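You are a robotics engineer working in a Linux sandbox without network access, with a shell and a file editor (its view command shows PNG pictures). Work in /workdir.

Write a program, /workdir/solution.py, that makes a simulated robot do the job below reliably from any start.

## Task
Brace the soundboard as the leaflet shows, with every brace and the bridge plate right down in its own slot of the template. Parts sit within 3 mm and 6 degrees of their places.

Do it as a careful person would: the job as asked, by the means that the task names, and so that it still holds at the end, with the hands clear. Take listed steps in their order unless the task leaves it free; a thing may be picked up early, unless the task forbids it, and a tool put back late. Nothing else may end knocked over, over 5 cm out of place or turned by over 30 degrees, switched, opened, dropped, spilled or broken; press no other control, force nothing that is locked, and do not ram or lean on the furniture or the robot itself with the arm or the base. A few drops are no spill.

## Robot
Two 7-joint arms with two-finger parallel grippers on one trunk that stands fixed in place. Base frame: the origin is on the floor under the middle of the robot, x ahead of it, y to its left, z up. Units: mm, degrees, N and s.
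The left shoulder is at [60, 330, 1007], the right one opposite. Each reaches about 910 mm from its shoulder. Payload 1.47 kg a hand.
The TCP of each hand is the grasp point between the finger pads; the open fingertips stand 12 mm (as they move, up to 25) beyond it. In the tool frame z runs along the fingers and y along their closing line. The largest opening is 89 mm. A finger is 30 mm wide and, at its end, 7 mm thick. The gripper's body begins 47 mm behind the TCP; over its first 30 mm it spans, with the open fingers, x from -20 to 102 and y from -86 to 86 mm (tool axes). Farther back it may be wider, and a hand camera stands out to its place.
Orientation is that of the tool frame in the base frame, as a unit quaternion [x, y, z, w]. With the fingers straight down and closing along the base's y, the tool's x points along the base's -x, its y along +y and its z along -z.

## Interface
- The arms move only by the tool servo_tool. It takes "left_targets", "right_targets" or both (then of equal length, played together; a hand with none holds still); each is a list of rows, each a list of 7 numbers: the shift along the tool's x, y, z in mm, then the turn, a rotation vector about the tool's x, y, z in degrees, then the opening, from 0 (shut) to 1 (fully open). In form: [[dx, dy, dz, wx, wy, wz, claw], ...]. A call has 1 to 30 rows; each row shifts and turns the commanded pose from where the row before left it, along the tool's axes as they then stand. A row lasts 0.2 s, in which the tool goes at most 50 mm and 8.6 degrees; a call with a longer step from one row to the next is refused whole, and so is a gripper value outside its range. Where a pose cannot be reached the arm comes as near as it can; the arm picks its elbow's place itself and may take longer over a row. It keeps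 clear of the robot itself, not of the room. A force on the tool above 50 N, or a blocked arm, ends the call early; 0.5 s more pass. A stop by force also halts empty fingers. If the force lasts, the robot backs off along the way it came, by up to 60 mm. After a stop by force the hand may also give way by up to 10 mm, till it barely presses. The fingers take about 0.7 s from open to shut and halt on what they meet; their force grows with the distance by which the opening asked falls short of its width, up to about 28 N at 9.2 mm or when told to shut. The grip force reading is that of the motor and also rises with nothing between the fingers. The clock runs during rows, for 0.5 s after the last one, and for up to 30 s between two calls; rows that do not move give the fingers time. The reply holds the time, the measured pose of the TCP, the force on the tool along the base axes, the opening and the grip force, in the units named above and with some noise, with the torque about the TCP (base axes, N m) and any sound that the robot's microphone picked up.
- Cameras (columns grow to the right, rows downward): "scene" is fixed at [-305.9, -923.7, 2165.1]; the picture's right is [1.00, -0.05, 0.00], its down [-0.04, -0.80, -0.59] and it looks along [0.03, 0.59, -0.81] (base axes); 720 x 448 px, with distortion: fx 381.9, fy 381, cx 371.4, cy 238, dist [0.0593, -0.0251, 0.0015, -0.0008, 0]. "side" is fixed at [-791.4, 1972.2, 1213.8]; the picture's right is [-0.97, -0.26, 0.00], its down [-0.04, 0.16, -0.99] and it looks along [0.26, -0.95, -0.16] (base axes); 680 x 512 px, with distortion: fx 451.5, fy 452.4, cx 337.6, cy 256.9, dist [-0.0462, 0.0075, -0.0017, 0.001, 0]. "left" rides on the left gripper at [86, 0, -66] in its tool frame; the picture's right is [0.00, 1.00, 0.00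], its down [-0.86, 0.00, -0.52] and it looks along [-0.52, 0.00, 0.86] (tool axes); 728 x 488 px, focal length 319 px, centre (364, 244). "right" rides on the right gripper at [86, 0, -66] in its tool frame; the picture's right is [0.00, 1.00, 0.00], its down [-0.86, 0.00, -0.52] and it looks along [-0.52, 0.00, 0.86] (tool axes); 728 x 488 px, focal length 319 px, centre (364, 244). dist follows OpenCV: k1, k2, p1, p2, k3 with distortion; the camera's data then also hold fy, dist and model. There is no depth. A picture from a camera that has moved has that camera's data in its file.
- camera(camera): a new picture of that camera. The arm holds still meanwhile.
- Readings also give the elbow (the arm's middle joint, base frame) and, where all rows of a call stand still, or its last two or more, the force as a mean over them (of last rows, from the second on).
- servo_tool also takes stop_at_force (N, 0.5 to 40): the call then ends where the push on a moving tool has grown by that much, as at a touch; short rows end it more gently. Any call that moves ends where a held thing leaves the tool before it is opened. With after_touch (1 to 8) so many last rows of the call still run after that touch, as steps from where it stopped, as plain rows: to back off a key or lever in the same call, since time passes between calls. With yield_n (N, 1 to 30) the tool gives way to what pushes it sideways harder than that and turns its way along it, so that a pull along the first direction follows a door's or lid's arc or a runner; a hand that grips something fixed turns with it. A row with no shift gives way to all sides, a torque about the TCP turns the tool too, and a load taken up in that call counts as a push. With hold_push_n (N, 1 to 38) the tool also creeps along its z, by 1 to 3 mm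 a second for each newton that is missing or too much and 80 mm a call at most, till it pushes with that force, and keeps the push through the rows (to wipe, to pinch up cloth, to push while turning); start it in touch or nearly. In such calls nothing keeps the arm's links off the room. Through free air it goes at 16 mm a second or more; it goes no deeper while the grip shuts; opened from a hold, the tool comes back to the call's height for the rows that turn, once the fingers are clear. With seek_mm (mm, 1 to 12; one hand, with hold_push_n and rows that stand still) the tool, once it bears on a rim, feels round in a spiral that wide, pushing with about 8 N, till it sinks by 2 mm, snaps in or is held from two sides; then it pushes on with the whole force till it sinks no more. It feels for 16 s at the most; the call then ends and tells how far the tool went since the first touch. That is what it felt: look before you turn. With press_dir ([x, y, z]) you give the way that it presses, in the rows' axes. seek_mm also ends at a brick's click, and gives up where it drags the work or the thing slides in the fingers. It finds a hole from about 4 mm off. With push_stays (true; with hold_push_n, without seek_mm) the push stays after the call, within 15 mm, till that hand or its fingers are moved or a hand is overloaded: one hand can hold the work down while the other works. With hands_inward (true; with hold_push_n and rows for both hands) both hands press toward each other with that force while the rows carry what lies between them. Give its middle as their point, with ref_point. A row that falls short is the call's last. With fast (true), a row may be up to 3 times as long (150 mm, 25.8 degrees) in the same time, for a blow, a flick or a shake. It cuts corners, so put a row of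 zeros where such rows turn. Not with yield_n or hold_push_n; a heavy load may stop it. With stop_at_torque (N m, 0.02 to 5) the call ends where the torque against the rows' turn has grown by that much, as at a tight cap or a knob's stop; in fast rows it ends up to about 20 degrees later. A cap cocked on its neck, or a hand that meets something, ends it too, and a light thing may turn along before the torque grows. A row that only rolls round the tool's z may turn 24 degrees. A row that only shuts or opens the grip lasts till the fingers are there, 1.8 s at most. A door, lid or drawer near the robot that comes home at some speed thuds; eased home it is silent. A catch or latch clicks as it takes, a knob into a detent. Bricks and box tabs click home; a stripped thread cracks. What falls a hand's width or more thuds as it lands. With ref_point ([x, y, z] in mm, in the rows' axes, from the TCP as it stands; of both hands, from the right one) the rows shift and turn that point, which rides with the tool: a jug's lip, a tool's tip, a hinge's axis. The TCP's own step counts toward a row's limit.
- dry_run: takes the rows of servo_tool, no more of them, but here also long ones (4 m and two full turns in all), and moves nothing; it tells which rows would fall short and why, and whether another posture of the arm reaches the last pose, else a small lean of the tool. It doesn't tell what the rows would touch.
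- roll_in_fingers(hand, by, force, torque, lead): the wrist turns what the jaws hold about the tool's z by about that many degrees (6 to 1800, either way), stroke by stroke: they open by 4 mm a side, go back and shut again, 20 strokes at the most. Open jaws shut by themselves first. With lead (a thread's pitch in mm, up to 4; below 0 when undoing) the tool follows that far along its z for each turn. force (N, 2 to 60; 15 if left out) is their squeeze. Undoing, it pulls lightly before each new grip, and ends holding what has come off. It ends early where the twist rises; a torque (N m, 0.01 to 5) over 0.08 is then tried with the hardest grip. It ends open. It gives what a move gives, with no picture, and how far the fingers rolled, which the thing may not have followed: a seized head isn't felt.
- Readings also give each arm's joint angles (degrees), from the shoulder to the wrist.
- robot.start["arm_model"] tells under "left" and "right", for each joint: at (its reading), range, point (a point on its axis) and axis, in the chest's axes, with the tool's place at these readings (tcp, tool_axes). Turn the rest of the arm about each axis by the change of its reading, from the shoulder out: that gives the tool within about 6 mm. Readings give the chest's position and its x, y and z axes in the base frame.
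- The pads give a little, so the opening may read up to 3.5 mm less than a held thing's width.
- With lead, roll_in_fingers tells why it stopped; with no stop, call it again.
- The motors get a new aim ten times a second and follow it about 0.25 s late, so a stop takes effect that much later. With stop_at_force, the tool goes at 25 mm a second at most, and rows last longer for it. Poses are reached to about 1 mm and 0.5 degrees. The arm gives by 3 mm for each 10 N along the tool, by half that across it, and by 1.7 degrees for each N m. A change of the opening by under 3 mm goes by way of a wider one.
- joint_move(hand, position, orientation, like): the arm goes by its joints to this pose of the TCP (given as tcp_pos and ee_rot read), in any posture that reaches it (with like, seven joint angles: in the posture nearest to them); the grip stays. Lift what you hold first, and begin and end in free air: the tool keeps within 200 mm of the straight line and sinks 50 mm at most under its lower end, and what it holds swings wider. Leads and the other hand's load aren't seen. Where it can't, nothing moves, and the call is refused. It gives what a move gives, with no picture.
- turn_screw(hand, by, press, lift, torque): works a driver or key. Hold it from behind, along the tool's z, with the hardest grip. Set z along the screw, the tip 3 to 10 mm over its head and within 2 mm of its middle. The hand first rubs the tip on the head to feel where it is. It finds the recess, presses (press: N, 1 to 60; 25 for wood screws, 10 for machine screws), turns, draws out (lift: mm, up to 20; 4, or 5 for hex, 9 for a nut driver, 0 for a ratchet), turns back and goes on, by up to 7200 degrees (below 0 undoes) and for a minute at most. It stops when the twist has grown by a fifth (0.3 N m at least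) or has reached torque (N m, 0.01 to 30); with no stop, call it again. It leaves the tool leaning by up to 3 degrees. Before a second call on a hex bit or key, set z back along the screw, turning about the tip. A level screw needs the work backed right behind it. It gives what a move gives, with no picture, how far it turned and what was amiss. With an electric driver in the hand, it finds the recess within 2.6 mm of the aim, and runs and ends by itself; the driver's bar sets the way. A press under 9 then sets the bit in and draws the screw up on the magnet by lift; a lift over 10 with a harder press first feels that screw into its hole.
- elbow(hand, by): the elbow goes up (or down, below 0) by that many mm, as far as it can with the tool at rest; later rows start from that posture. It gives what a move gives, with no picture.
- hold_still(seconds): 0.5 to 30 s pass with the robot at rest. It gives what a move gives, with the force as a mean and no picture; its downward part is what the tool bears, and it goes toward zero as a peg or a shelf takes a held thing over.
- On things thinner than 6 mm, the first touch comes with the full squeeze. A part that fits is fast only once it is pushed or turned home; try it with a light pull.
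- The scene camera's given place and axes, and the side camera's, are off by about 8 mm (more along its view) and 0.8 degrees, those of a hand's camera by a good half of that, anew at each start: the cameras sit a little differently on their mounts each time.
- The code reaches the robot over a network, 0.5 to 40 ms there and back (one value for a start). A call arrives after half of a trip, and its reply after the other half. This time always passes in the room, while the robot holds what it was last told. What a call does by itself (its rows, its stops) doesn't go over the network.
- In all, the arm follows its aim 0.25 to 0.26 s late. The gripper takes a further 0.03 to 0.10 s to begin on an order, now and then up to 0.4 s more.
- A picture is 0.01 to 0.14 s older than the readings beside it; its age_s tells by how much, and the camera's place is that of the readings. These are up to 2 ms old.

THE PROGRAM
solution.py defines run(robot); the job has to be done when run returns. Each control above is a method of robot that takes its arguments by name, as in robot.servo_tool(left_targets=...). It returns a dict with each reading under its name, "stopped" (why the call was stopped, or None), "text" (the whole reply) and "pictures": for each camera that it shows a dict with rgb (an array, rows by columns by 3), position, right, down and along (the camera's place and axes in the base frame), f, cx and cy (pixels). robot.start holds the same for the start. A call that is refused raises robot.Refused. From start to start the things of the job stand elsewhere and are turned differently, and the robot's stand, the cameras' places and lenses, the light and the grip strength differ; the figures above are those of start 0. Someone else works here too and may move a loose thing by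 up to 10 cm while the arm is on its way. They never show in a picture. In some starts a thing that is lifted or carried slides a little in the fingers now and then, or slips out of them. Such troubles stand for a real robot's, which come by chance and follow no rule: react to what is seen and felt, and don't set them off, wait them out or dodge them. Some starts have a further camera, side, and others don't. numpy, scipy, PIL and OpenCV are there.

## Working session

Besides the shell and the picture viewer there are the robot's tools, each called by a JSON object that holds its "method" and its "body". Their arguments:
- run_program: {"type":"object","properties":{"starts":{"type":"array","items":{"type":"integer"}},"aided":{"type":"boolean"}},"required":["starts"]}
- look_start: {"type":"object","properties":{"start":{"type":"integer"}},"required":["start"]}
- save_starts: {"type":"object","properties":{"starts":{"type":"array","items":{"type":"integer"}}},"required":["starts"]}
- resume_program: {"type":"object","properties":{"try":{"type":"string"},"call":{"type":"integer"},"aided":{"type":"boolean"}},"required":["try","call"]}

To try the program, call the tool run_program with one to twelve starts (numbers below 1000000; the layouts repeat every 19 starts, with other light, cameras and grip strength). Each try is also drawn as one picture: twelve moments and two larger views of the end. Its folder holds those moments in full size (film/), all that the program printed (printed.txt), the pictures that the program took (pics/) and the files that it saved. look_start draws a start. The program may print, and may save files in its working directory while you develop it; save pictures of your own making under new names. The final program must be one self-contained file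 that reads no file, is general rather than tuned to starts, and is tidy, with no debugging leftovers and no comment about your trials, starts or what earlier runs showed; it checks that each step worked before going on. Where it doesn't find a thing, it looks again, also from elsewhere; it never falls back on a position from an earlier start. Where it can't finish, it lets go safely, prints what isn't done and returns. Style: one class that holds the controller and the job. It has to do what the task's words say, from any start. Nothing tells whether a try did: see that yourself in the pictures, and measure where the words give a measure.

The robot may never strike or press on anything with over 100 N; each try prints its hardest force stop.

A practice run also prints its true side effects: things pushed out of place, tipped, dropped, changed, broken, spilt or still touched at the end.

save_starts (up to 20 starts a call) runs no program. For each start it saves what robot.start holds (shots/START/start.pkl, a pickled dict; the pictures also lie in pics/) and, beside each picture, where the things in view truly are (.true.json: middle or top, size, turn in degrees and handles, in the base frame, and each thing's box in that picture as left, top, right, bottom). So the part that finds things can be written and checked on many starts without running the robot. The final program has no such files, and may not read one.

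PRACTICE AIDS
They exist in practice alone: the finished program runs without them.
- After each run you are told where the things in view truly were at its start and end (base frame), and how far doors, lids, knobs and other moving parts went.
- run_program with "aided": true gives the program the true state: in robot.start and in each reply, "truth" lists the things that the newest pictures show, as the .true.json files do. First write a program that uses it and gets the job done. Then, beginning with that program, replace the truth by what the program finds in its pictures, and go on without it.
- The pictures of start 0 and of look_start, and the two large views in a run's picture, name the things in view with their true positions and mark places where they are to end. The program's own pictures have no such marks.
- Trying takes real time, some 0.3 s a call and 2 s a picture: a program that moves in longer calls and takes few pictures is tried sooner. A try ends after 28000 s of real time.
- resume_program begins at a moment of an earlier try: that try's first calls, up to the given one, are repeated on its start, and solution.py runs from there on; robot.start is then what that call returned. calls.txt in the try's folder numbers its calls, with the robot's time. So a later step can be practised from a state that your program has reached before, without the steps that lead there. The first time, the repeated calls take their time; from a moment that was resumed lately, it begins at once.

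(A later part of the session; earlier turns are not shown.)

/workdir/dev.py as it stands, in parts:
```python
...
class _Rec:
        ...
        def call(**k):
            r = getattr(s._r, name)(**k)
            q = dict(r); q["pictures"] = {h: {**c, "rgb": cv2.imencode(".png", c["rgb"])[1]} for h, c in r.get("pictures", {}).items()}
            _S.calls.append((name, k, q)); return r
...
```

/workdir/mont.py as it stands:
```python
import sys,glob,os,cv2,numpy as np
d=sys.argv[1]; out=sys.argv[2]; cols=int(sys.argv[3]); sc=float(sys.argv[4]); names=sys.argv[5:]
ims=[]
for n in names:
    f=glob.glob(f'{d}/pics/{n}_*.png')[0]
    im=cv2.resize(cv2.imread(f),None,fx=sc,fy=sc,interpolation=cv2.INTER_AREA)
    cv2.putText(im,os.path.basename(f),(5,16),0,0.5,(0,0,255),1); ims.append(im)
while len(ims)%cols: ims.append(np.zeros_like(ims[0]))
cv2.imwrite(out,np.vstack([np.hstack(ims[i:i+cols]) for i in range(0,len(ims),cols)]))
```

View /workdir/v/c3004.png

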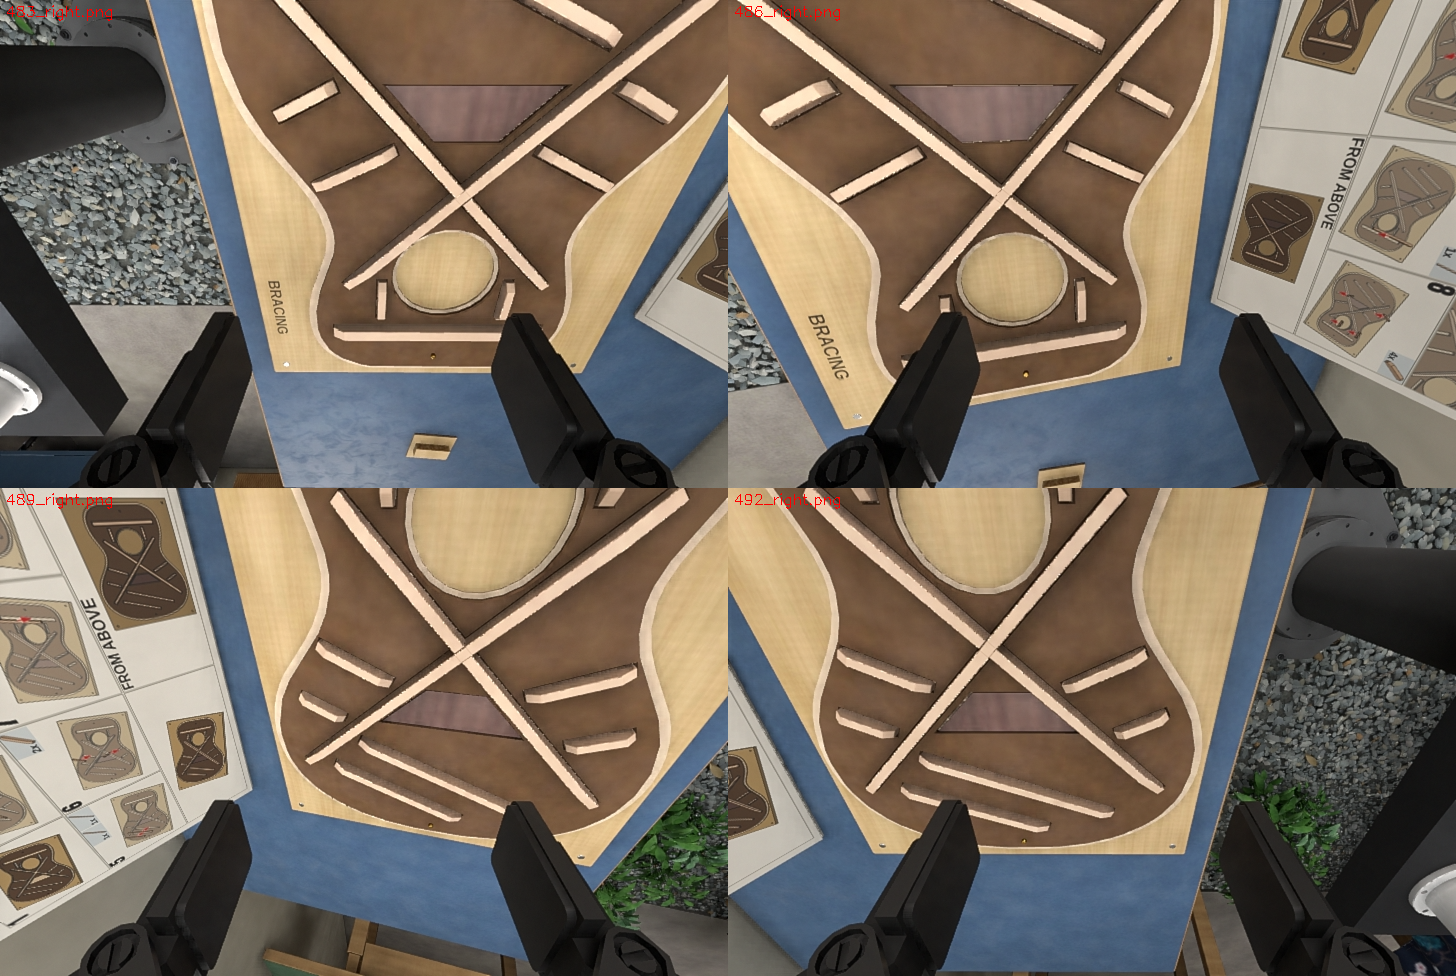

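View /workdir/v/c3007.png

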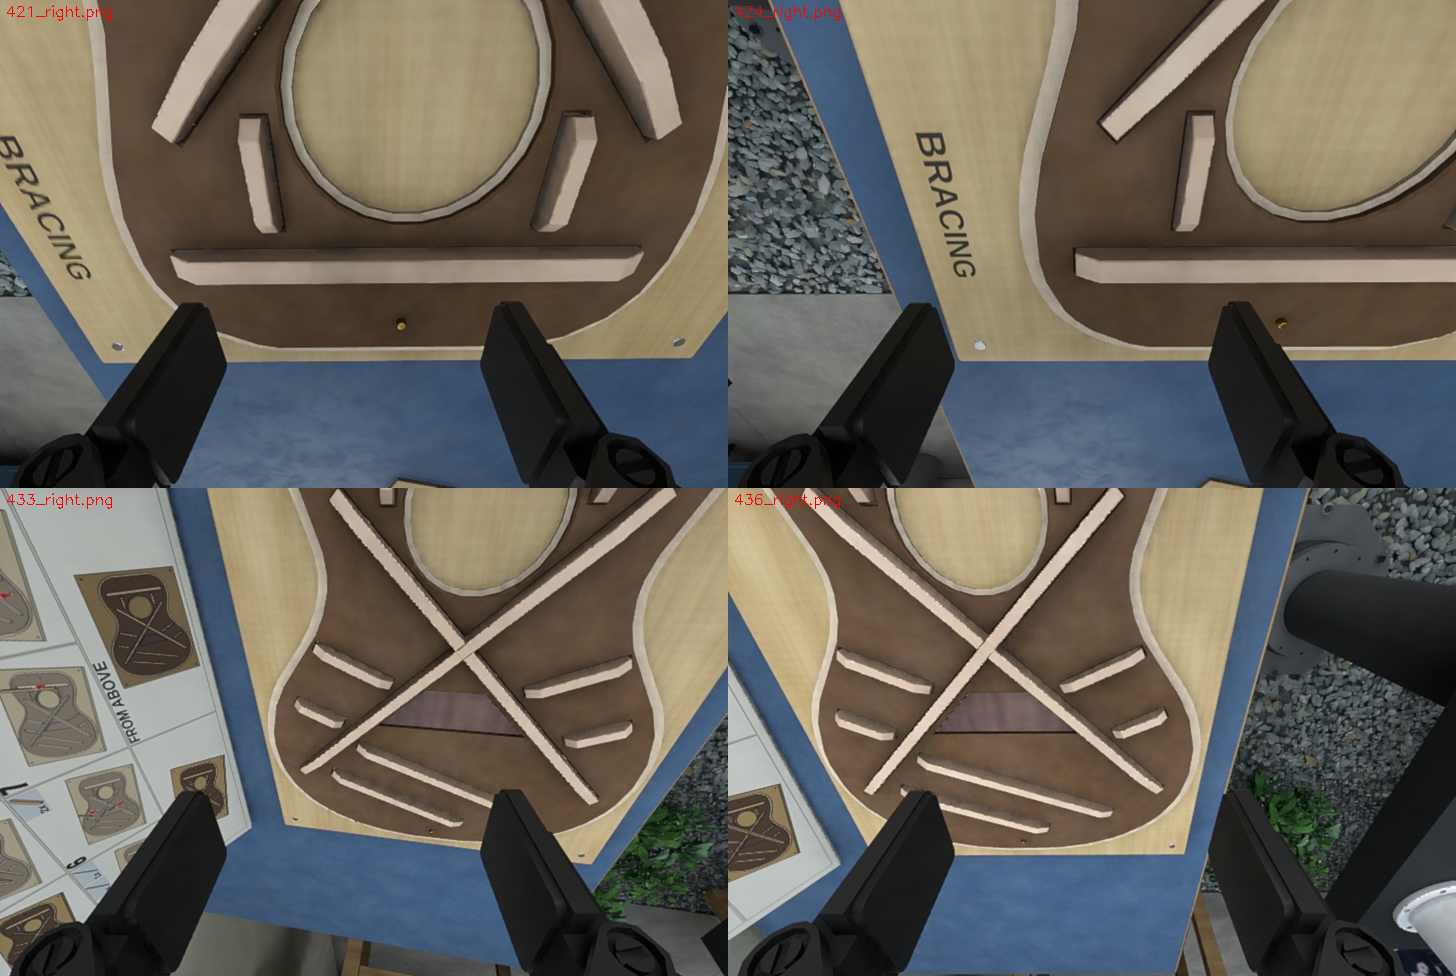

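View /workdir/v/dall1.png

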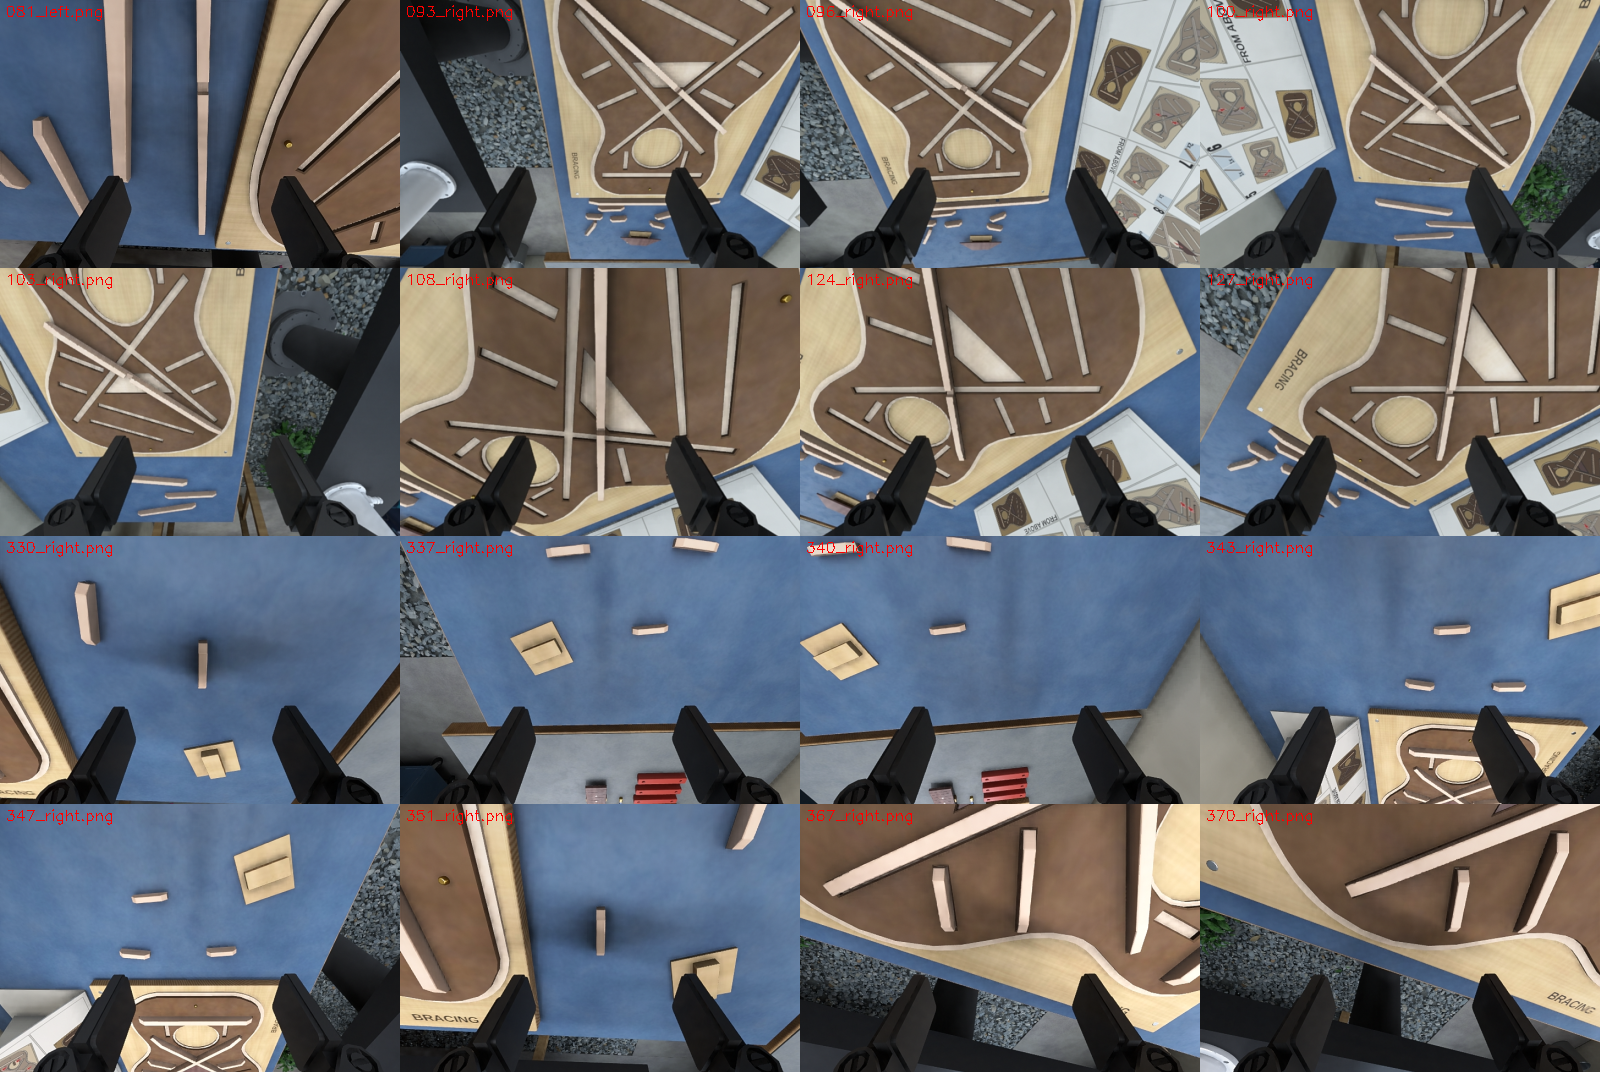

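View /workdir/v/dall2.png

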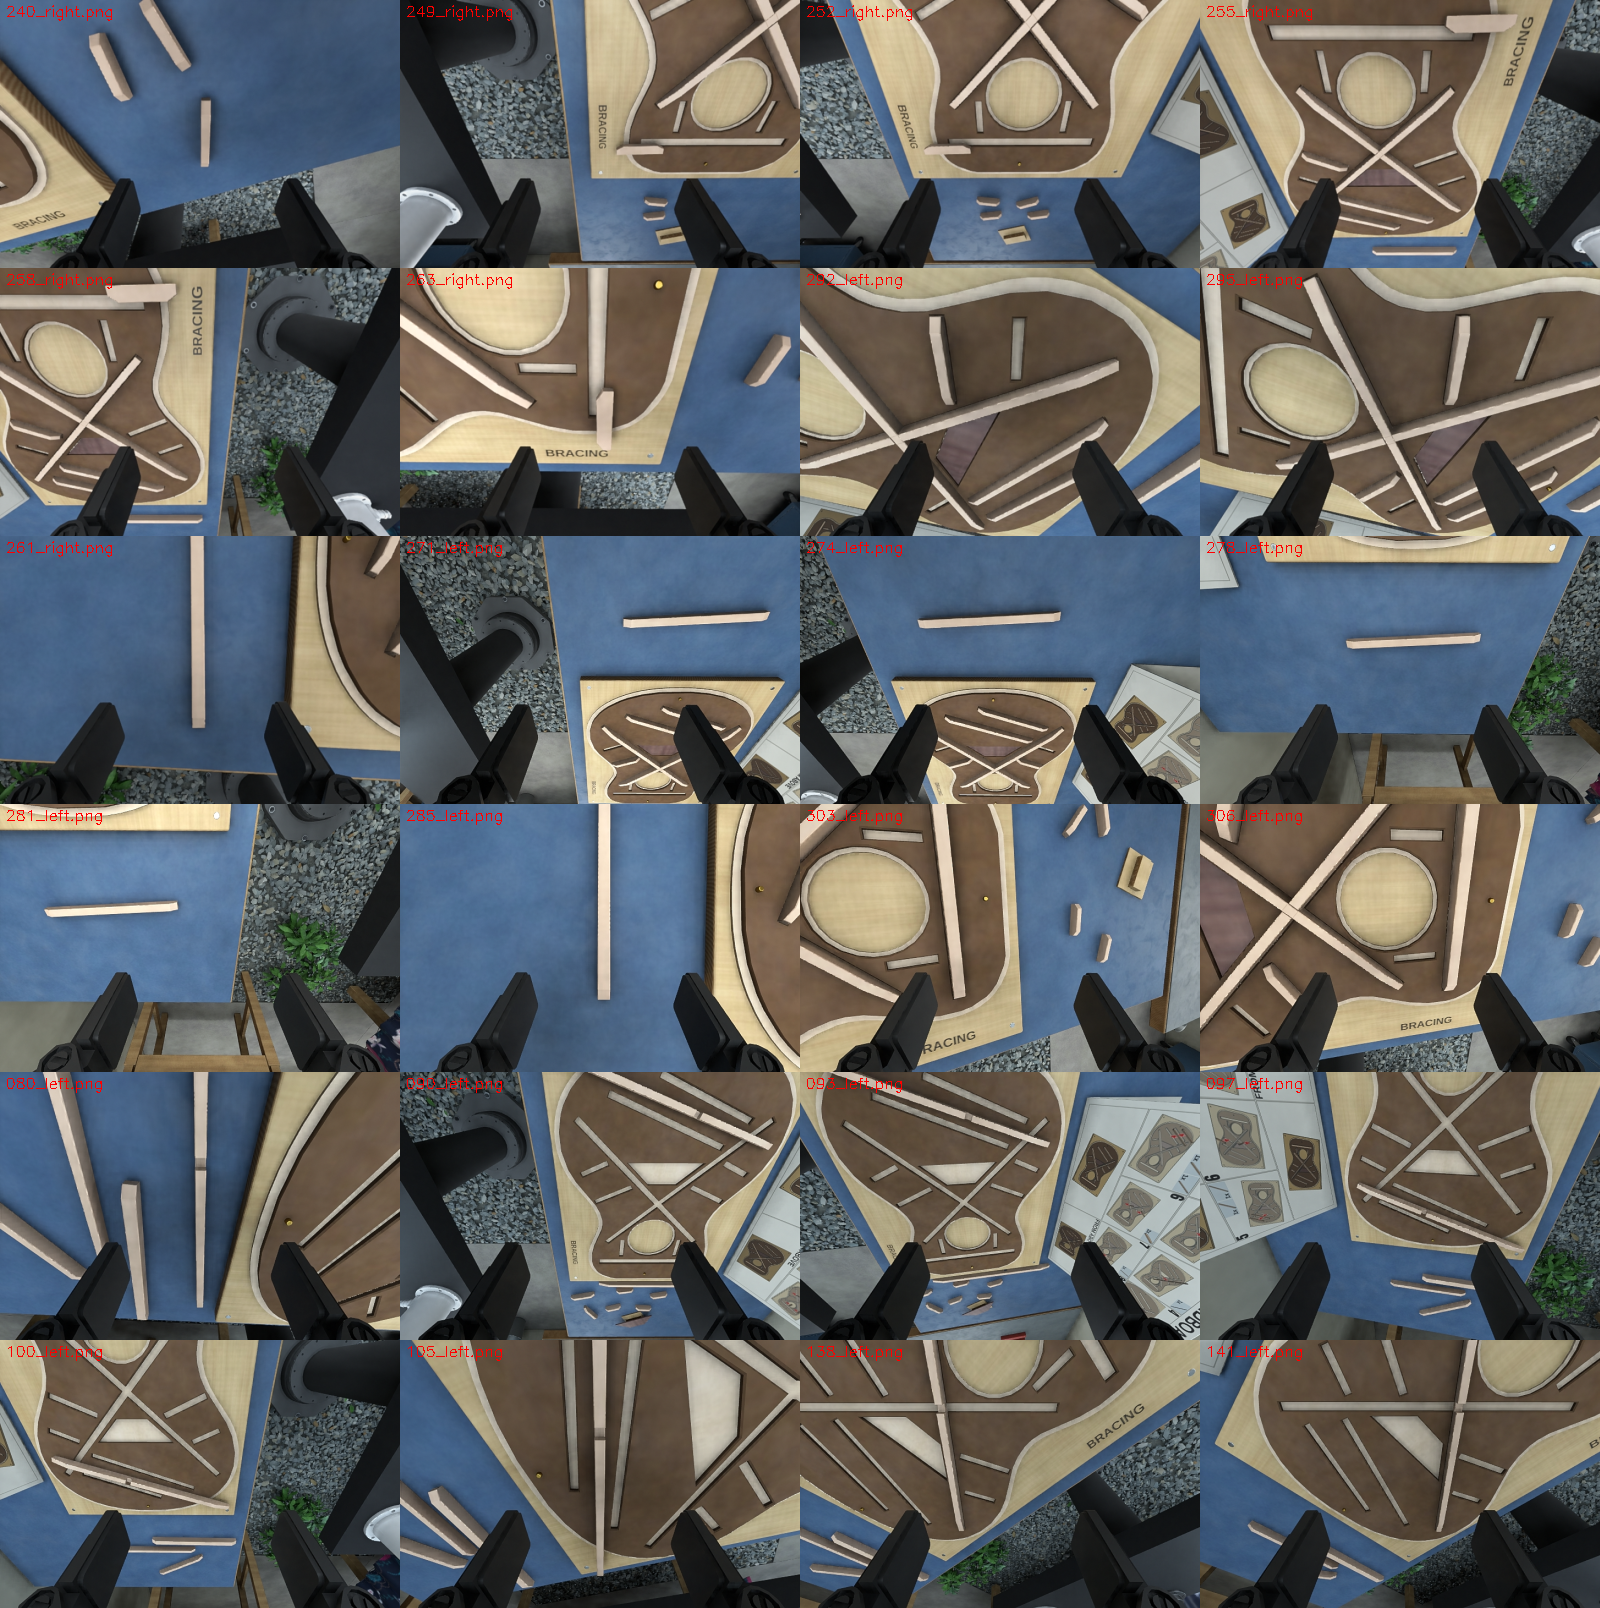

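{"method": "run_program", "body": {"starts": [2012,3012,3013,3014,3015,3016,3017,3018,48211,260417,613055,905772]}}

```text
start 2012: the program ran to its end; ended at 585 s after 378 calls; force stops 0; side effects: none; picture: runs/036_start2012/film.png
truly, at the start (base frame, mm): notched brace middle [621.0, 176.0, 748.0], turned 5.0 degrees; bridging brace middle [645.0, -406.0, 748.0], turned 0.0 degrees; wide brace middle [656.0, 245.0, 748.0], turned -7.0 degrees; long tone bar middle [619.0, 405.0, 748.0], turned 15.0 degrees; short tone bar middle [534.0, 320.0, 748.0], turned 4.0 degrees; finger brace middle [529.0, -434.0, 748.0], turned 3.0 degrees; stub brace middle [552.0, -484.0, 748.0], turned 6.0 degrees; stub brace middle [682.0, -467.0, 748.0], turned 25.0 degrees; finger brace middle [467.0, -536.0, 748.0], turned -117.0 degrees; stub brace middle [480.0, -473.0, 748.0], turned -4.0 degrees; stub brace middle [672.0, -514.0, 748.0], turned -21.0 degrees; bridge plate middle [624.0, -594.0, 755.0], turned -96.0 degrees
truly, at the end (base frame, mm): notched brace middle [594.0, -104.0, 769.0], turned -45.0 degrees; bridging brace middle [646.0, -103.0, 769.0], turned -135.0 degrees; wide brace middle [620.0, -293.0, 769.0], turned 0.0 degrees; long tone bar middle [613.0, 18.0, 769.0], turned -22.0 degrees; short tone bar middle [663.0, 49.0, 769.0], turned -21.0 degrees; finger brace middle [711.0, -108.0, 769.0], turned -25.0 degrees; stub brace middle [684.0, -249.0, 769.0], turned 90.0 degrees; stub brace middle [495.0, -57.0, 769.0], turned 25.0 degrees; finger brace middle [530.0, -109.0, 769.0], turned -155.0 degrees; stub brace middle [556.0, -249.0, 769.0], turned -90.0 degrees; stub brace middle [745.0, -57.0, 769.0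], turned -25.0 degrees; bridge plate middle [620.0, -67.0, 762.0], turned -90.0 degrees; plate rest middle [624.0, -594.0, 747.0], turned -96.0 degrees
All the parts are down in their slots.

start 3012: the program ran to its end; ended at 862 s after 515 calls; force stops 0; side effects: none; picture: runs/036_start3012/film.png
truly, at the start (base frame, mm): notched brace middle [731.0, 264.0, 748.0], turned -2.0 degrees; bridging brace middle [637.0, -377.0, 748.0], turned 3.0 degrees; wide brace middle [597.0, 349.0, 748.0], turned 175.0 degrees; long tone bar middle [573.0, 211.0, 748.0], turned 1.0 degrees; short tone bar middle [587.0, 480.0, 748.0], turned -43.0 degrees; finger brace middle [509.0, -419.0, 748.0], turned 8.0 degrees; stub brace middle [604.0, -422.0, 748.0], turned 8.0 degrees; stub brace middle [786.0, -430.0, 748.0], turned 5.0 degrees; finger brace middle [496.0, -455.0, 748.0], turned 9.0 degrees; stub brace middle [635.0, -457.0, 748.0], turned 7.0 degrees; stub brace middle [704.0, -475.0, 748.0], turned 1.0 degrees; bridge plate middle [610.0, -526.0, 755.0], turned -94.0 degrees
truly, at the end (base frame, mm): notched brace middle [644.0, -54.0, 769.0], turned -45.0 degrees; bridging brace middle [696.0, -53.0, 769.0], turned -135.0 degrees; wide brace middle [670.0, -243.0, 769.0], turned 0.0 degrees; long tone bar middle [662.0, 68.0, 769.0], turned -21.0 degrees; short tone bar middle [713.0, 99.0, 769.0], turned -21.0 degrees; finger brace middle [580.0, -58.0, 769.0], turned 25.0 degrees; stub brace middle [545.0, -8.0, 769.0], turned 25.0 degrees; stub brace middle [606.0, -199.0, 769.0], turned 90.0 degrees; finger brace middle [760.0, -58.0, 769.0], turned -25.0 degrees; stub brace middle [734.0, -199.0, 769.0], turned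 90.0 degrees; stub brace middle [795.0, -8.0, 769.0], turned -25.0 degrees; bridge plate middle [670.0, -17.0, 762.0], turned -90.0 degrees; plate rest middle [610.0, -526.0, 747.0], turned -94.0 degrees
All the parts are down in their slots.

start 3013: the program ran to its end; ended at 614 s after 413 calls; force stops 0; side effects: none; picture: runs/036_start3013/film.png
truly, at the start (base frame, mm): notched brace middle [657.0, 292.0, 748.0], turned 0.0 degrees; bridging brace middle [691.0, -331.0, 748.0], turned -2.0 degrees; wide brace middle [600.0, 326.0, 748.0], turned 3.0 degrees; long tone bar middle [550.0, 497.0, 748.0], turned -150.0 degrees; short tone bar middle [606.0, 384.0, 748.0], turned 171.0 degrees; finger brace middle [518.0, -372.0, 748.0], turned 5.0 degrees; stub brace middle [616.0, -376.0, 748.0], turned -6.0 degrees; stub brace middle [755.0, -368.0, 748.0], turned 13.0 degrees; finger brace middle [513.0, -409.0, 748.0], turned -7.0 degrees; stub brace middle [604.0, -405.0, 748.0], turned 4.0 degrees; stub brace middle [811.0, -417.0, 748.0], turned 16.0 degrees; bridge plate middle [636.0, -490.0, 755.0], turned -68.0 degrees; plate rest middle [636.0, -490.0, 747.0], turned -68.0 degrees
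truly, at the end (base frame, mm): notched brace middle [644.0, -4.0, 769.0], turned -45.0 degrees; bridging brace middle [696.0, -3.0, 769.0], turned -135.0 degrees; wide brace middle [670.0, -192.0, 769.0], turned 0.0 degrees; long tone bar middle [663.0, 118.0, 769.0], turned 159.0 degrees; short tone bar middle [713.0, 149.0, 769.0], turned 159.0 degrees; finger brace middle [760.0, -8.0, 769.0], turned -25.0 degrees; stub brace middle [544.0, 42.0, 769.0], turned 25.0 degrees; finger brace middle [580.0, -9.0, 769.0], turned 25.0 degrees; stub brace middle [606.0, -149.0, 769.0], turned 90.0 degrees; bridge plate middle [670.0, 33.0, 762.0], turned -90.0 degrees; plate rest middle [636.0, -490.0, 747.0], turned -68.0 degrees
All the parts are down in their slots.

start 3014: the program ran to its end; ended at 552 s after 366 calls; force stops 0; side effects: none; picture: runs/036_start3014/film.png
truly, at the start (base frame, mm): notched brace middle [743.0, 167.0, 748.0], turned 1.0 degrees; bridging brace middle [657.0, -402.0, 748.0], turned 0.0 degrees; wide brace middle [590.0, 217.0, 748.0], turned -1.0 degrees; long tone bar middle [720.0, 274.0, 748.0], turned 3.0 degrees; short tone bar middle [590.0, 364.0, 748.0], turned 152.0 degrees; finger brace middle [516.0, -453.0, 748.0], turned -9.0 degrees; stub brace middle [617.0, -478.0, 748.0], turned 5.0 degrees; stub brace middle [831.0, -475.0, 748.0], turned 25.0 degrees; finger brace middle [595.0, -561.0, 748.0], turned 13.0 degrees; stub brace middle [694.0, -472.0, 748.0], turned 17.0 degrees; stub brace middle [764.0, -476.0, 748.0], turned -20.0 degrees; bridge plate middle [745.0, -588.0, 755.0], turned -102.0 degrees
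truly, at the end (base frame, mm): notched brace middle [644.0, -104.0, 769.0], turned -45.0 degrees; bridging brace middle [696.0, -104.0, 769.0], turned -135.0 degrees; wide brace middle [670.0, -293.0, 769.0], turned 0.0 degrees; long tone bar middle [662.0, 18.0, 769.0], turned -21.0 degrees; short tone bar middle [714.0, 49.0, 769.0], turned 159.0 degrees; finger brace middle [761.0, -109.0, 769.0], turned -25.0 degrees; stub brace middle [734.0, -249.0, 769.0], turned 90.0 degrees; stub brace middle [606.0, -249.0, 769.0], turned 90.0 degrees; finger brace middle [580.0, -109.0, 769.0], turned 25.0 degrees; stub brace middle [544.0, -57.0, 769.0], turned 25.0 degrees; stub brace middle [796.0, -58.0, 769.0], turned -25.0 degrees; bridge plate middle [670.0, -67.0, 762.0], turned -90.0 degrees; plate rest middle [745.0, -587.0, 747.0], turned -102.0 degrees
All the parts are down in their slots.

start 3015: the program ran to its end; ended at 583 s after 370 calls; force stops 0; side effects: none; picture: runs/036_start3015/film.png
truly, at the start (base frame, mm): notched brace middle [424.0, 217.0, 748.0], turned 1.0 degrees; bridging brace middle [467.0, -377.0, 748.0], turned 3.0 degrees; wide brace middle [445.0, 260.0, 748.0], turned -4.0 degrees; long tone bar middle [390.0, 471.0, 748.0], turned 17.0 degrees; short tone bar middle [494.0, 350.0, 748.0], turned 159.0 degrees; finger brace middle [286.0, -422.0, 748.0], turned 11.0 degrees; stub brace middle [367.0, -431.0, 748.0], turned 0.0 degrees; stub brace middle [545.0, -442.0, 748.0], turned 2.0 degrees; finger brace middle [296.0, -523.0, 748.0], turned 18.0 degrees; stub brace middle [440.0, -424.0, 748.0], turned -30.0 degrees; stub brace middle [450.0, -460.0, 748.0], turned 0.0 degrees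; bridge plate middle [459.0, -537.0, 755.0], turned -52.0 degrees; plate rest middle [459.0, -537.0, 747.0], turned -52.0 degrees
truly, at the end (base frame, mm): notched brace middle [394.0, -54.0, 769.0], turned -45.0 degrees; bridging brace middle [447.0, -54.0, 769.0], turned -135.0 degrees; wide brace middle [420.0, -243.0, 769.0], turned 0.0 degrees; long tone bar middle [413.0, 68.0, 769.0], turned -21.0 degrees; short tone bar middle [464.0, 99.0, 769.0], turned 159.0 degrees; finger brace middle [330.0, -58.0, 769.0], turned 25.0 degrees; stub brace middle [356.0, -199.0, 769.0], turned 90.0 degrees; stub brace middle [295.0, -7.0, 769.0], turned 25.0 degrees; finger brace middle [510.0, -58.0, 769.0], turned -25.0 degrees; stub brace middle [546.0, -7.0, 769.0], turned -25.0 degrees; stub brace middle [484.0, -199.0, 769.0], turned 90.0 degrees; bridge plate middle [420.0, -17.0, 762.0], turned -90.0 degrees; plate rest middle [459.0, -537.0, 747.0], turned -52.0 degrees; clamp bar middle [570.0, -890.0, 748.0], turned -90.0 degrees; clamp bar middle [570.0, -945.0, 748.0], turned -90.0 degrees
All the parts are down in their slots.

start 3016: the program ran to its end; ended at 560 s after 376 calls; force stops 0; side effects: none; picture: runs/036_start3016/film.png
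truly, at the start (base frame, mm): notched brace middle [683.0, 233.0, 748.0], turned 0.0 degrees; bridging brace middle [670.0, -377.0, 748.0], turned 2.0 degrees; wide brace middle [624.0, 319.0, 748.0], turned 8.0 degrees; long tone bar middle [548.0, 468.0, 748.0], turned -35.0 degrees; short tone bar middle [539.0, 371.0, 748.0], turned -179.0 degrees; finger brace middle [534.0, -407.0, 748.0], turned -1.0 degrees; stub brace middle [634.0, -431.0, 748.0], turned 5.0 degrees; stub brace middle [732.0, -425.0, 748.0], turned -17.0 degrees; finger brace middle [475.0, -488.0, 748.0], turned -86.0 degrees; stub brace middle [557.0, -464.0, 748.0], turned 6.0 degrees; stub brace middle [709.0, -472.0, 748.0], turned -25.0 degrees; bridge plate middle [609.0, -533.0, 755.0], turned -81.0 degrees
truly, at the end (base frame, mm): notched brace middle [644.0, -54.0, 769.0], turned -45.0 degrees; bridging brace middle [697.0, -54.0, 769.0], turned -135.0 degrees; wide brace middle [670.0, -244.0, 769.0], turned 0.0 degrees; long tone bar middle [663.0, 67.0, 769.0], turned -21.0 degrees; short tone bar middle [714.0, 100.0, 769.0], turned 159.0 degrees; finger brace middle [761.0, -58.0, 769.0], turned -25.0 degrees; stub brace middle [606.0, -199.0, 769.0], turned 90.0 degrees; stub brace middle [734.0, -199.0, 769.0], turned -90.0 degrees; finger brace middle [580.0, -59.0, 769.0], turned -155.0 degrees; stub brace middle [545.0, -8.0, 769.0], turned 25.0 degrees; stub brace middle [796.0, -7.0, 769.0], turned -25.0 degrees; bridge plate middle [669.0, -17.0, 762.0], turned -90.0 degrees; plate rest middle [609.0, -533.0, 747.0], turned -81.0 degrees
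All the parts are down in their slots.

start 3017: the program ran to its end; ended at 1097 s after 655 calls; force stops 0; side effects: none; picture: runs/036_start3017/film.png
truly, at the start (base frame, mm): notched brace middle [696.0, 215.0, 748.0], turned 177.0 degrees; bridging brace middle [643.0, -366.0, 748.0], turned -5.0 degrees; wide brace middle [573.0, 265.0, 748.0], turned -1.0 degrees; long tone bar middle [710.0, 365.0, 748.0], turned 158.0 degrees; short tone bar middle [574.0, 394.0, 748.0], turned 89.0 degrees; finger brace middle [515.0, -415.0, 748.0], turned 0.0 degrees; stub brace middle [617.0, -415.0, 748.0], turned 2.0 degrees; stub brace middle [772.0, -437.0, 748.0], turned 6.0 degrees; finger brace middle [520.0, -508.0, 748.0], turned 52.0 degrees; stub brace middle [634.0, -456.0, 748.0], turned 25.0 degrees; stub brace middle [765.0, -489.0, 748.0], turned -14.0 degrees; bridge plate middle [659.0, -572.0, 755.0], turned -63.0 degrees
truly, at the end (base frame, mm): notched brace middle [644.0, -54.0, 769.0], turned -45.0 degrees; bridging brace middle [696.0, -54.0, 769.0], turned -135.0 degrees; wide brace middle [670.0, -243.0, 769.0], turned 0.0 degrees; long tone bar middle [663.0, 67.0, 769.0], turned 159.0 degrees; short tone bar middle [713.0, 99.0, 769.0], turned 159.0 degrees; finger brace middle [580.0, -59.0, 769.0], turned 25.0 degrees; stub brace middle [796.0, -8.0, 769.0], turned -24.0 degrees; stub brace middle [544.0, -7.0, 769.0], turned 25.0 degrees; finger brace middle [761.0, -59.0, 769.0], turned -25.0 degrees; stub brace middle [606.0, -199.0, 769.0], turned 90.0 degrees; stub brace middle [734.0, -199.0, 769.0], turned 90.0 degrees; bridge plate middle [669.0, -17.0, 762.0], turned -90.0 degrees;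 plate rest middle [659.0, -572.0, 747.0], turned -63.0 degrees
All the parts are down in their slots.

start 3018: the program ran to its end; ended at 606 s after 401 calls; force stops 0; side effects: none; picture: runs/036_start3018/film.png
truly, at the start (base frame, mm): notched brace middle [612.0, 332.0, 748.0], turned 3.0 degrees; bridging brace middle [611.0, -268.0, 748.0], turned -5.0 degrees; wide brace middle [535.0, 387.0, 748.0], turned 1.0 degrees; long tone bar middle [530.0, 420.0, 748.0], turned 0.0 degrees; short tone bar middle [623.0, 511.0, 748.0], turned 57.0 degrees; finger brace middle [461.0, -334.0, 748.0], turned 4.0 degrees; stub brace middle [566.0, -327.0, 748.0], turned -1.0 degrees; stub brace middle [670.0, -322.0, 748.0], turned -4.0 degrees; finger brace middle [465.0, -377.0, 748.0], turned 1.0 degrees; stub brace middle [570.0, -363.0, 748.0], turned 7.0 degrees; stub brace middle [664.0, -401.0, 748.0], turned 27.0 degrees; bridge plate middle [553.0, -423.0, 755.0], turned -91.0 degrees; plate rest middle [553.0, -423.0, 747.0], turned -91.0 degrees
truly, at the end (base frame, mm): notched brace middle [593.0, 46.0, 769.0], turned -45.0 degrees; bridging brace middle [646.0, 46.0, 769.0], turned -135.0 degrees; wide brace middle [620.0, -143.0, 769.0], turned 0.0 degrees; long tone bar middle [613.0, 168.0, 769.0], turned -22.0 degrees; short tone bar middle [663.0, 199.0, 769.0], turned -21.0 degrees; finger brace middle [710.0, 42.0, 769.0], turned 155.0 degrees; stub brace middle [556.0, -99.0, 769.0], turned -90.0 degrees; finger brace middle [529.0, 41.0, 769.0], turned 25.0 degrees; stub brace middle [684.0, -98.0, 769.0], turned 90.0 degrees; stub brace middle [494.0, 93.0, 769.0], turned 25.0 degrees; bridge plate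 middle [620.0, 83.0, 762.0], turned -90.0 degrees; plate rest middle [553.0, -423.0, 747.0], turned -91.0 degrees; clamp bar middle [770.0, -790.0, 748.0], turned -90.0 degrees
All the parts are down in their slots.

start 48211: the program ran to its end; ended at 538 s after 361 calls; force stops 0; side effects: none; picture: runs/036_start48211/film.png
truly, at the start (base frame, mm): notched brace middle [542.0, 175.0, 748.0], turned -4.0 degrees; bridging brace middle [656.0, -403.0, 748.0], turned -1.0 degrees; wide brace middle [495.0, 217.0, 748.0], turned 0.0 degrees; long tone bar middle [474.0, 256.0, 748.0], turned 2.0 degrees; short tone bar middle [550.0, 387.0, 748.0], turned 117.0 degrees; finger brace middle [509.0, -440.0, 748.0], turned -2.0 degrees; stub brace middle [525.0, -473.0, 748.0], turned 8.0 degrees; stub brace middle [635.0, -471.0, 748.0], turned 11.0 degrees; finger brace middle [406.0, -496.0, 748.0], turned 25.0 degrees; stub brace middle [434.0, -414.0, 748.0], turned -3.0 degrees; stub brace middle [650.0, -526.0, 748.0], turned -32.0 degrees; bridge plate middle [490.0, -575.0, 755.0], turned -88.0 degrees; plate rest middle [490.0, -575.0, 747.0], turned -88.0 degrees
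truly, at the end (base frame, mm): notched brace middle [544.0, -104.0, 769.0], turned -45.0 degrees; bridging brace middle [596.0, -104.0, 769.0], turned -135.0 degrees; wide brace middle [570.0, -293.0, 769.0], turned 0.0 degrees; long tone bar middle [562.0, 18.0, 769.0], turned -22.0 degrees; short tone bar middle [614.0, 49.0, 769.0], turned 159.0 degrees; finger brace middle [661.0, -109.0, 769.0], turned -25.0 degrees; stub brace middle [634.0, -249.0, 769.0], turned 90.0 degrees; stub brace middle [445.0, -58.0, 769.0], turned 25.0 degrees; finger brace middle [480.0, -109.0, 769.0], turned 25.0 degrees; stub brace middle [506.0, -249.0, 769.0], turned -90.0 degrees; stub brace middle [695.0, -58.0, 769.0], turned -25.0 degrees; bridge plate middle [570.0, -67.0, 762.0], turned -90.0 degrees; plate rest middle [490.0, -575.0, 747.0], turned -88.0 degrees
All the parts are down in their slots.

start 260417: the program ran to its end; ended at 602 s after 374 calls; force stops 0; side effects: none; picture: runs/036_start260417/film.png
truly, at the start (base frame, mm): notched brace middle [613.0, 335.0, 748.0], turned 4.0 degrees; bridging brace middle [701.0, -271.0, 748.0], turned -1.0 degrees; wide brace middle [548.0, 376.0, 748.0], turned -1.0 degrees; long tone bar middle [764.0, 436.0, 748.0], turned 14.0 degrees; short tone bar middle [607.0, 558.0, 748.0], turned -92.0 degrees; finger brace middle [438.0, -292.0, 748.0], turned -25.0 degrees; stub brace middle [560.0, -309.0, 748.0], turned -9.0 degrees; stub brace middle [647.0, -315.0, 748.0], turned 22.0 degrees; finger brace middle [476.0, -356.0, 748.0], turned 159.0 degrees; stub brace middle [565.0, -360.0, 748.0], turned 10.0 degrees; stub brace middle [675.0, -357.0, 748.0], turned 12.0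 degrees; bridge plate middle [625.0, -454.0, 755.0], turned -71.0 degrees; plate rest middle [625.0, -454.0, 747.0], turned -71.0 degrees
truly, at the end (base frame, mm): notched brace middle [594.0, 46.0, 769.0], turned -45.0 degrees; bridging brace middle [646.0, 47.0, 769.0], turned -135.0 degrees; wide brace middle [620.0, -143.0, 769.0], turned 0.0 degrees; long tone bar middle [613.0, 168.0, 769.0], turned -21.0 degrees; short tone bar middle [664.0, 199.0, 769.0], turned -22.0 degrees; finger brace middle [710.0, 42.0, 769.0], turned -25.0 degrees; stub brace middle [746.0, 93.0, 769.0], turned -25.0 degrees; stub brace middle [494.0, 93.0, 769.0], turned 25.0 degrees; finger brace middle [529.0, 42.0, 769.0], turned -155.0 degrees; stub brace middle [556.0, -99.0, 769.0], turned 90.0 degrees; stub brace middle [684.0, -99.0, 769.0], turned 90.0 degrees; bridge plate middle [620.0, 83.0, 762.0], turned -90.0 degrees; plate rest middle [625.0, -454.0, 747.0], turned -71.0 degrees; clamp bar middle [770.0, -790.0, 748.0], turned -90.0 degrees
All the parts are down in their slots.

start 613055: the program ran to its end; ended at 591 s after 388 calls; force stops 0; side effects: none; picture: runs/036_start613055/film.png
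truly, at the start (base frame, mm): notched brace middle [589.0, 314.0, 748.0], turned -1.0 degrees; bridging brace middle [619.0, -262.0, 748.0], turned -1.0 degrees; wide brace middle [541.0, 371.0, 748.0], turned 2.0 degrees; long tone bar middle [637.0, 446.0, 748.0], turned -3.0 degrees; short tone bar middle [643.0, 555.0, 748.0], turned -145.0 degrees; finger brace middle [442.0, -327.0, 748.0], turned -10.0 degrees; stub brace middle [576.0, -301.0, 748.0], turned 5.0 degrees; stub brace middle [723.0, -296.0, 748.0], turned -6.0 degrees; finger brace middle [452.0, -360.0, 748.0], turned -4.0 degrees; stub brace middle [559.0, -353.0, 748.0], turned -12.0 degrees; stub brace middle [683.0, -394.0, 748.0], turned 5.0 degrees; bridge plate middle [525.0, -427.0, 755.0], turned -69.0 degrees
truly, at the end (base frame, mm): notched brace middle [594.0, 46.0, 769.0], turned -45.0 degrees; bridging brace middle [646.0, 46.0, 769.0], turned -135.0 degrees; wide brace middle [620.0, -143.0, 769.0], turned 0.0 degrees; long tone bar middle [612.0, 168.0, 769.0], turned -22.0 degrees; short tone bar middle [663.0, 199.0, 769.0], turned 158.0 degrees; finger brace middle [711.0, 42.0, 769.0], turned -25.0 degrees; stub brace middle [494.0, 93.0, 769.0], turned 25.0 degrees; stub brace middle [684.0, -99.0, 769.0], turned -90.0 degrees; finger brace middle [529.0, 42.0, 769.0], turned 25.0 degrees; stub brace middle [746.0, 92.0, 769.0], turned -25.0 degrees; stub brace middle [556.0, -99.0, 769.0], turned 90.0 degrees; bridge plate middle [620.0, 83.0, 762.0], turned -90.0 degrees; plate rest middle [525.0, -427.0, 747.0], turned -69.0 degrees; clamp bar middle [770.0, -790.0, 748.0], turned -90.0 degrees
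All the parts are down in their slots.

start 905772: the program ran to its end; ended at 561 s after 369 calls; force stops 0; side effects: none; picture: runs/036_start905772/film.png
truly, at the start (base frame, mm): notched brace middle [577.0, 288.0, 748.0], turned -178.0 degrees; bridging brace middle [677.0, -323.0, 748.0], turned 2.0 degrees; wide brace middle [536.0, 323.0, 748.0], turned -2.0 degrees; long tone bar middle [605.0, 501.0, 748.0], turned 174.0 degrees; short tone bar middle [507.0, 402.0, 748.0], turned 169.0 degrees; finger brace middle [450.0, -367.0, 748.0], turned 6.0 degrees; stub brace middle [534.0, -358.0, 748.0], turned 3.0 degrees; stub brace middle [614.0, -378.0, 748.0], turned -14.0 degrees; finger brace middle [479.0, -422.0, 748.0], turned -6.0 degrees; stub brace middle [656.0, -448.0, 748.0], turned 1.0 degrees; stub brace middle [761.0, -402.0, 748.0], turned -22.0 degrees; bridge plate middle [625.0, -531.0, 755.0], turned -54.0 degrees
truly, at the end (base frame, mm): notched brace middle [593.0, -4.0, 769.0], turned -45.0 degrees; bridging brace middle [646.0, -4.0, 769.0], turned -135.0 degrees; wide brace middle [620.0, -193.0, 769.0], turned -180.0 degrees; long tone bar middle [612.0, 118.0, 769.0], turned 158.0 degrees; short tone bar middle [664.0, 149.0, 769.0], turned 159.0 degrees; finger brace middle [711.0, -9.0, 769.0], turned 155.0 degrees; stub brace middle [494.0, 42.0, 769.0], turned 25.0 degrees; stub brace middle [684.0, -149.0, 769.0], turned -90.0 degrees; finger brace middle [530.0, -9.0, 769.0], turned 25.0 degrees; stub brace middle [556.0, -149.0, 769.0], turned 90.0 degrees; stub brace middle [746.0, 43.0, 769.0], turned -25.0 degrees; bridge plate middle [620.0, 33.0, 762.0], turned -90.0 degrees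; plate rest middle [625.0, -531.0, 747.0], turned -54.0 degrees
All the parts are down in their slots.
```

```bash
cd /workdir; for s in 2012 3012 3013 3014 3015 3016 3017 3018 48211 260417 613055 905772; do echo $s; ls runs/036_start$s/pics | grep png | sed 's/_left.png/L/;s/_right.png/R/' | tail -n +24 | tr '\n' ' '; echo; done
```

```text
2012
075L 080L 097L 101L 107R 125R 129R 133R 156R 159R 165L 180L 184L 188L 208L 211L 217R 233R 236R 241R 257R 260R 266L 283L 286L 291R 308R 311R 315R 332R 335R 339R 370R 373R 377R 393R 396R 399R 402R 406R 409R 413L 416L 419L 422L 
3012
075L 080L 099L 102L 108R 127R 130R 135R 157R 160R 166L 183L 186L 190L 199L 202L 206L 209L 213L 229L 232L 237R 269R 272R 276R 291R 294R 300L 317L 320L 325R 328R 332R 335R 344R 347R 350R 354R 364R 367R 370R 373R 377R 380R 383R 386R 390L 393L 396L 399L 406R 435L 438L 444R 461R 464R 469R 483R 486R 490R 506R 509R 513R 531R 534R 537R 540R 543R 546R 550L 553L 556L 559L 563L 566L 
3013
076L 081L 099L 103L 109R 128R 132R 136R 159R 162R 168L 186L 189L 193L 209L 212L 217R 234R 237R 241R 257R 260R 265L 282L 285L 290R 310R 313R 317R 335L 351L 354L 360R 374R 377R 382R 397R 401R 405R 421R 424R 427R 430R 433R 436R 441L 444L 448L 451L 456R 459R 
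3014
077L 082L 099L 103L 109R 127R 130R 135R 157R 160R 166L 181L 185L 189L 204L 208L 213R 230R 233R 237R 254R 257R 261R 284R 287R 291R 310R 313R 317R 332R 335R 339R 355R 358R 363R 379R 382R 385R 388R 391R 394R 398L 402L 406R 409R 
3015
077L 082L 101L 104L 110R 129R 133R 137R 160R 163R 168L 184L 188L 192L 209L 212L 217R 247R 250R 254R 274R 277R 282L 299L 302L 307R 322R 325R 330R 346R 349R 353R 369R 372R 376R 392R 395R 398R 401R 404R 407R 412L 415L 
3016
075L 080L 099L 102L 108R 125R 128R 133R 155R 158R 164L 190L 193L 198L 214L 217L 223R 239R 242R 247R 263R 266R 272L 288L 291L 296R 313R 316R 320R 338R 341R 346R 360R 363R 368R 383R 387R 390R 393R 396R 399R 403L 406L 410L 413L 416L 419L 
3017
075L 080L 099L 102L 108R 130R 133R 138R 159R 163R 169L 186L 189L 194L 210L 213L 219R 235R 239R 243R 263R 266R 270R 285R 288R 293R 310L 325L 328L 333R 342R 345R 348R 352R 357L 360L 363L 366L 370R 374R 377R 380R 384R 403R 406R 410R 439R 442R 447L 450L 453L 456L 460R 463R 466R 470R 473R 476R 479R 482R 485R 488R 492R 495R 498R 501R 504R 507R 512R 515R 518R 521R 525L 528L 531L 536L 539L 542L 545L 548L 553R 556R 559R 562R 571R 574R 578R 581R 589R 592R 595R 598R 602R 605R 608R 611R 615L 618L 623R 626R 630R 659R 674R 677R 680R 683R 686R 689R 693L 696L 699L 702L 707R 710R 
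3018
075L 080L 097L 101L 107R 125R 129R 133R 156R 159R 164L 181L 185L 189L 206L 209L 214R 231R 234R 238R 255R 258R 264L 278L 282L 286L 302L 305L 311R 328L 345L 348L 355R 371R 374R 378R 394R 397R 401R 417R 420R 424L 427L 431L 434L 437L 440L 443L 446L 
48211
075L 080L 097L 101L 107R 125R 128R 133R 155R 158R 164L 181L 184L 188L 206L 209L 215R 231R 234R 238R 257R 260R 264R 281R 284R 288R 303R 306R 310R 330R 333R 337R 358R 361R 365R 381R 384R 387R 390R 393R 397R 400R 403R 
260417
076L 081L 100L 103L 109R 126R 129R 134R 156R 159R 165L 181L 184L 188L 205L 208L 213L 236L 239L 245R 260R 263R 269L 284L 287L 291L 315L 318L 323R 340R 343R 347R 377R 380R 384R 400R 403R 407L 411L 414L 418L 
613055
077L 082L 101L 104L 110R 139R 142R 147R 168R 172R 177L 193L 196L 200L 218L 221L 226L 242L 245L 251R 266R 269R 274L 293L 296L 301R 319L 334L 337L 343R 358R 361R 365R 380R 383R 387R 402R 405R 409L 412L 416L 419L 423L 426L 429L 432L 
905772
075L 080L 097L 101L 107R 124R 127R 132R 154R 157R 164L 180L 183L 187L 204L 207L 212R 228R 231R 235R 260R 263R 268L 285L 288L 293R 309R 313R 317R 332R 335R 339R 354R 357R 361R 376R 379R 382R 385R 389R 392R 396L 399L 402L 405L 408L 411L 
```

```bash
cd /workdir; python3 mont.py runs/036_start3013 v/c3013.png 2 1 427 430; python3 mont.py runs/036_start3018 v/c3018.png 2 1 424 427;  python3 -c "
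import cv2,numpy as np
cv2.imwrite('v/call.png',np.vstack([cv2.imread(f'v/c{s}.png') for s in (3013,3018)]))"
python3 mont.py runs/036_start3012 v/d3012.png 4 0.55 190 199 202 213 237 269 300 317 325 332 344 350 364 370 377 383 390 396 406 435
python3 mont.py runs/036_start3017 v/d3017.png 4 0.55 333 342 348 357 370 384 403 410 439 442 447 460 473 485 498 512 525 553 562 571 589 602 615 623 630 659 674 680
```

```text
(no output)
```

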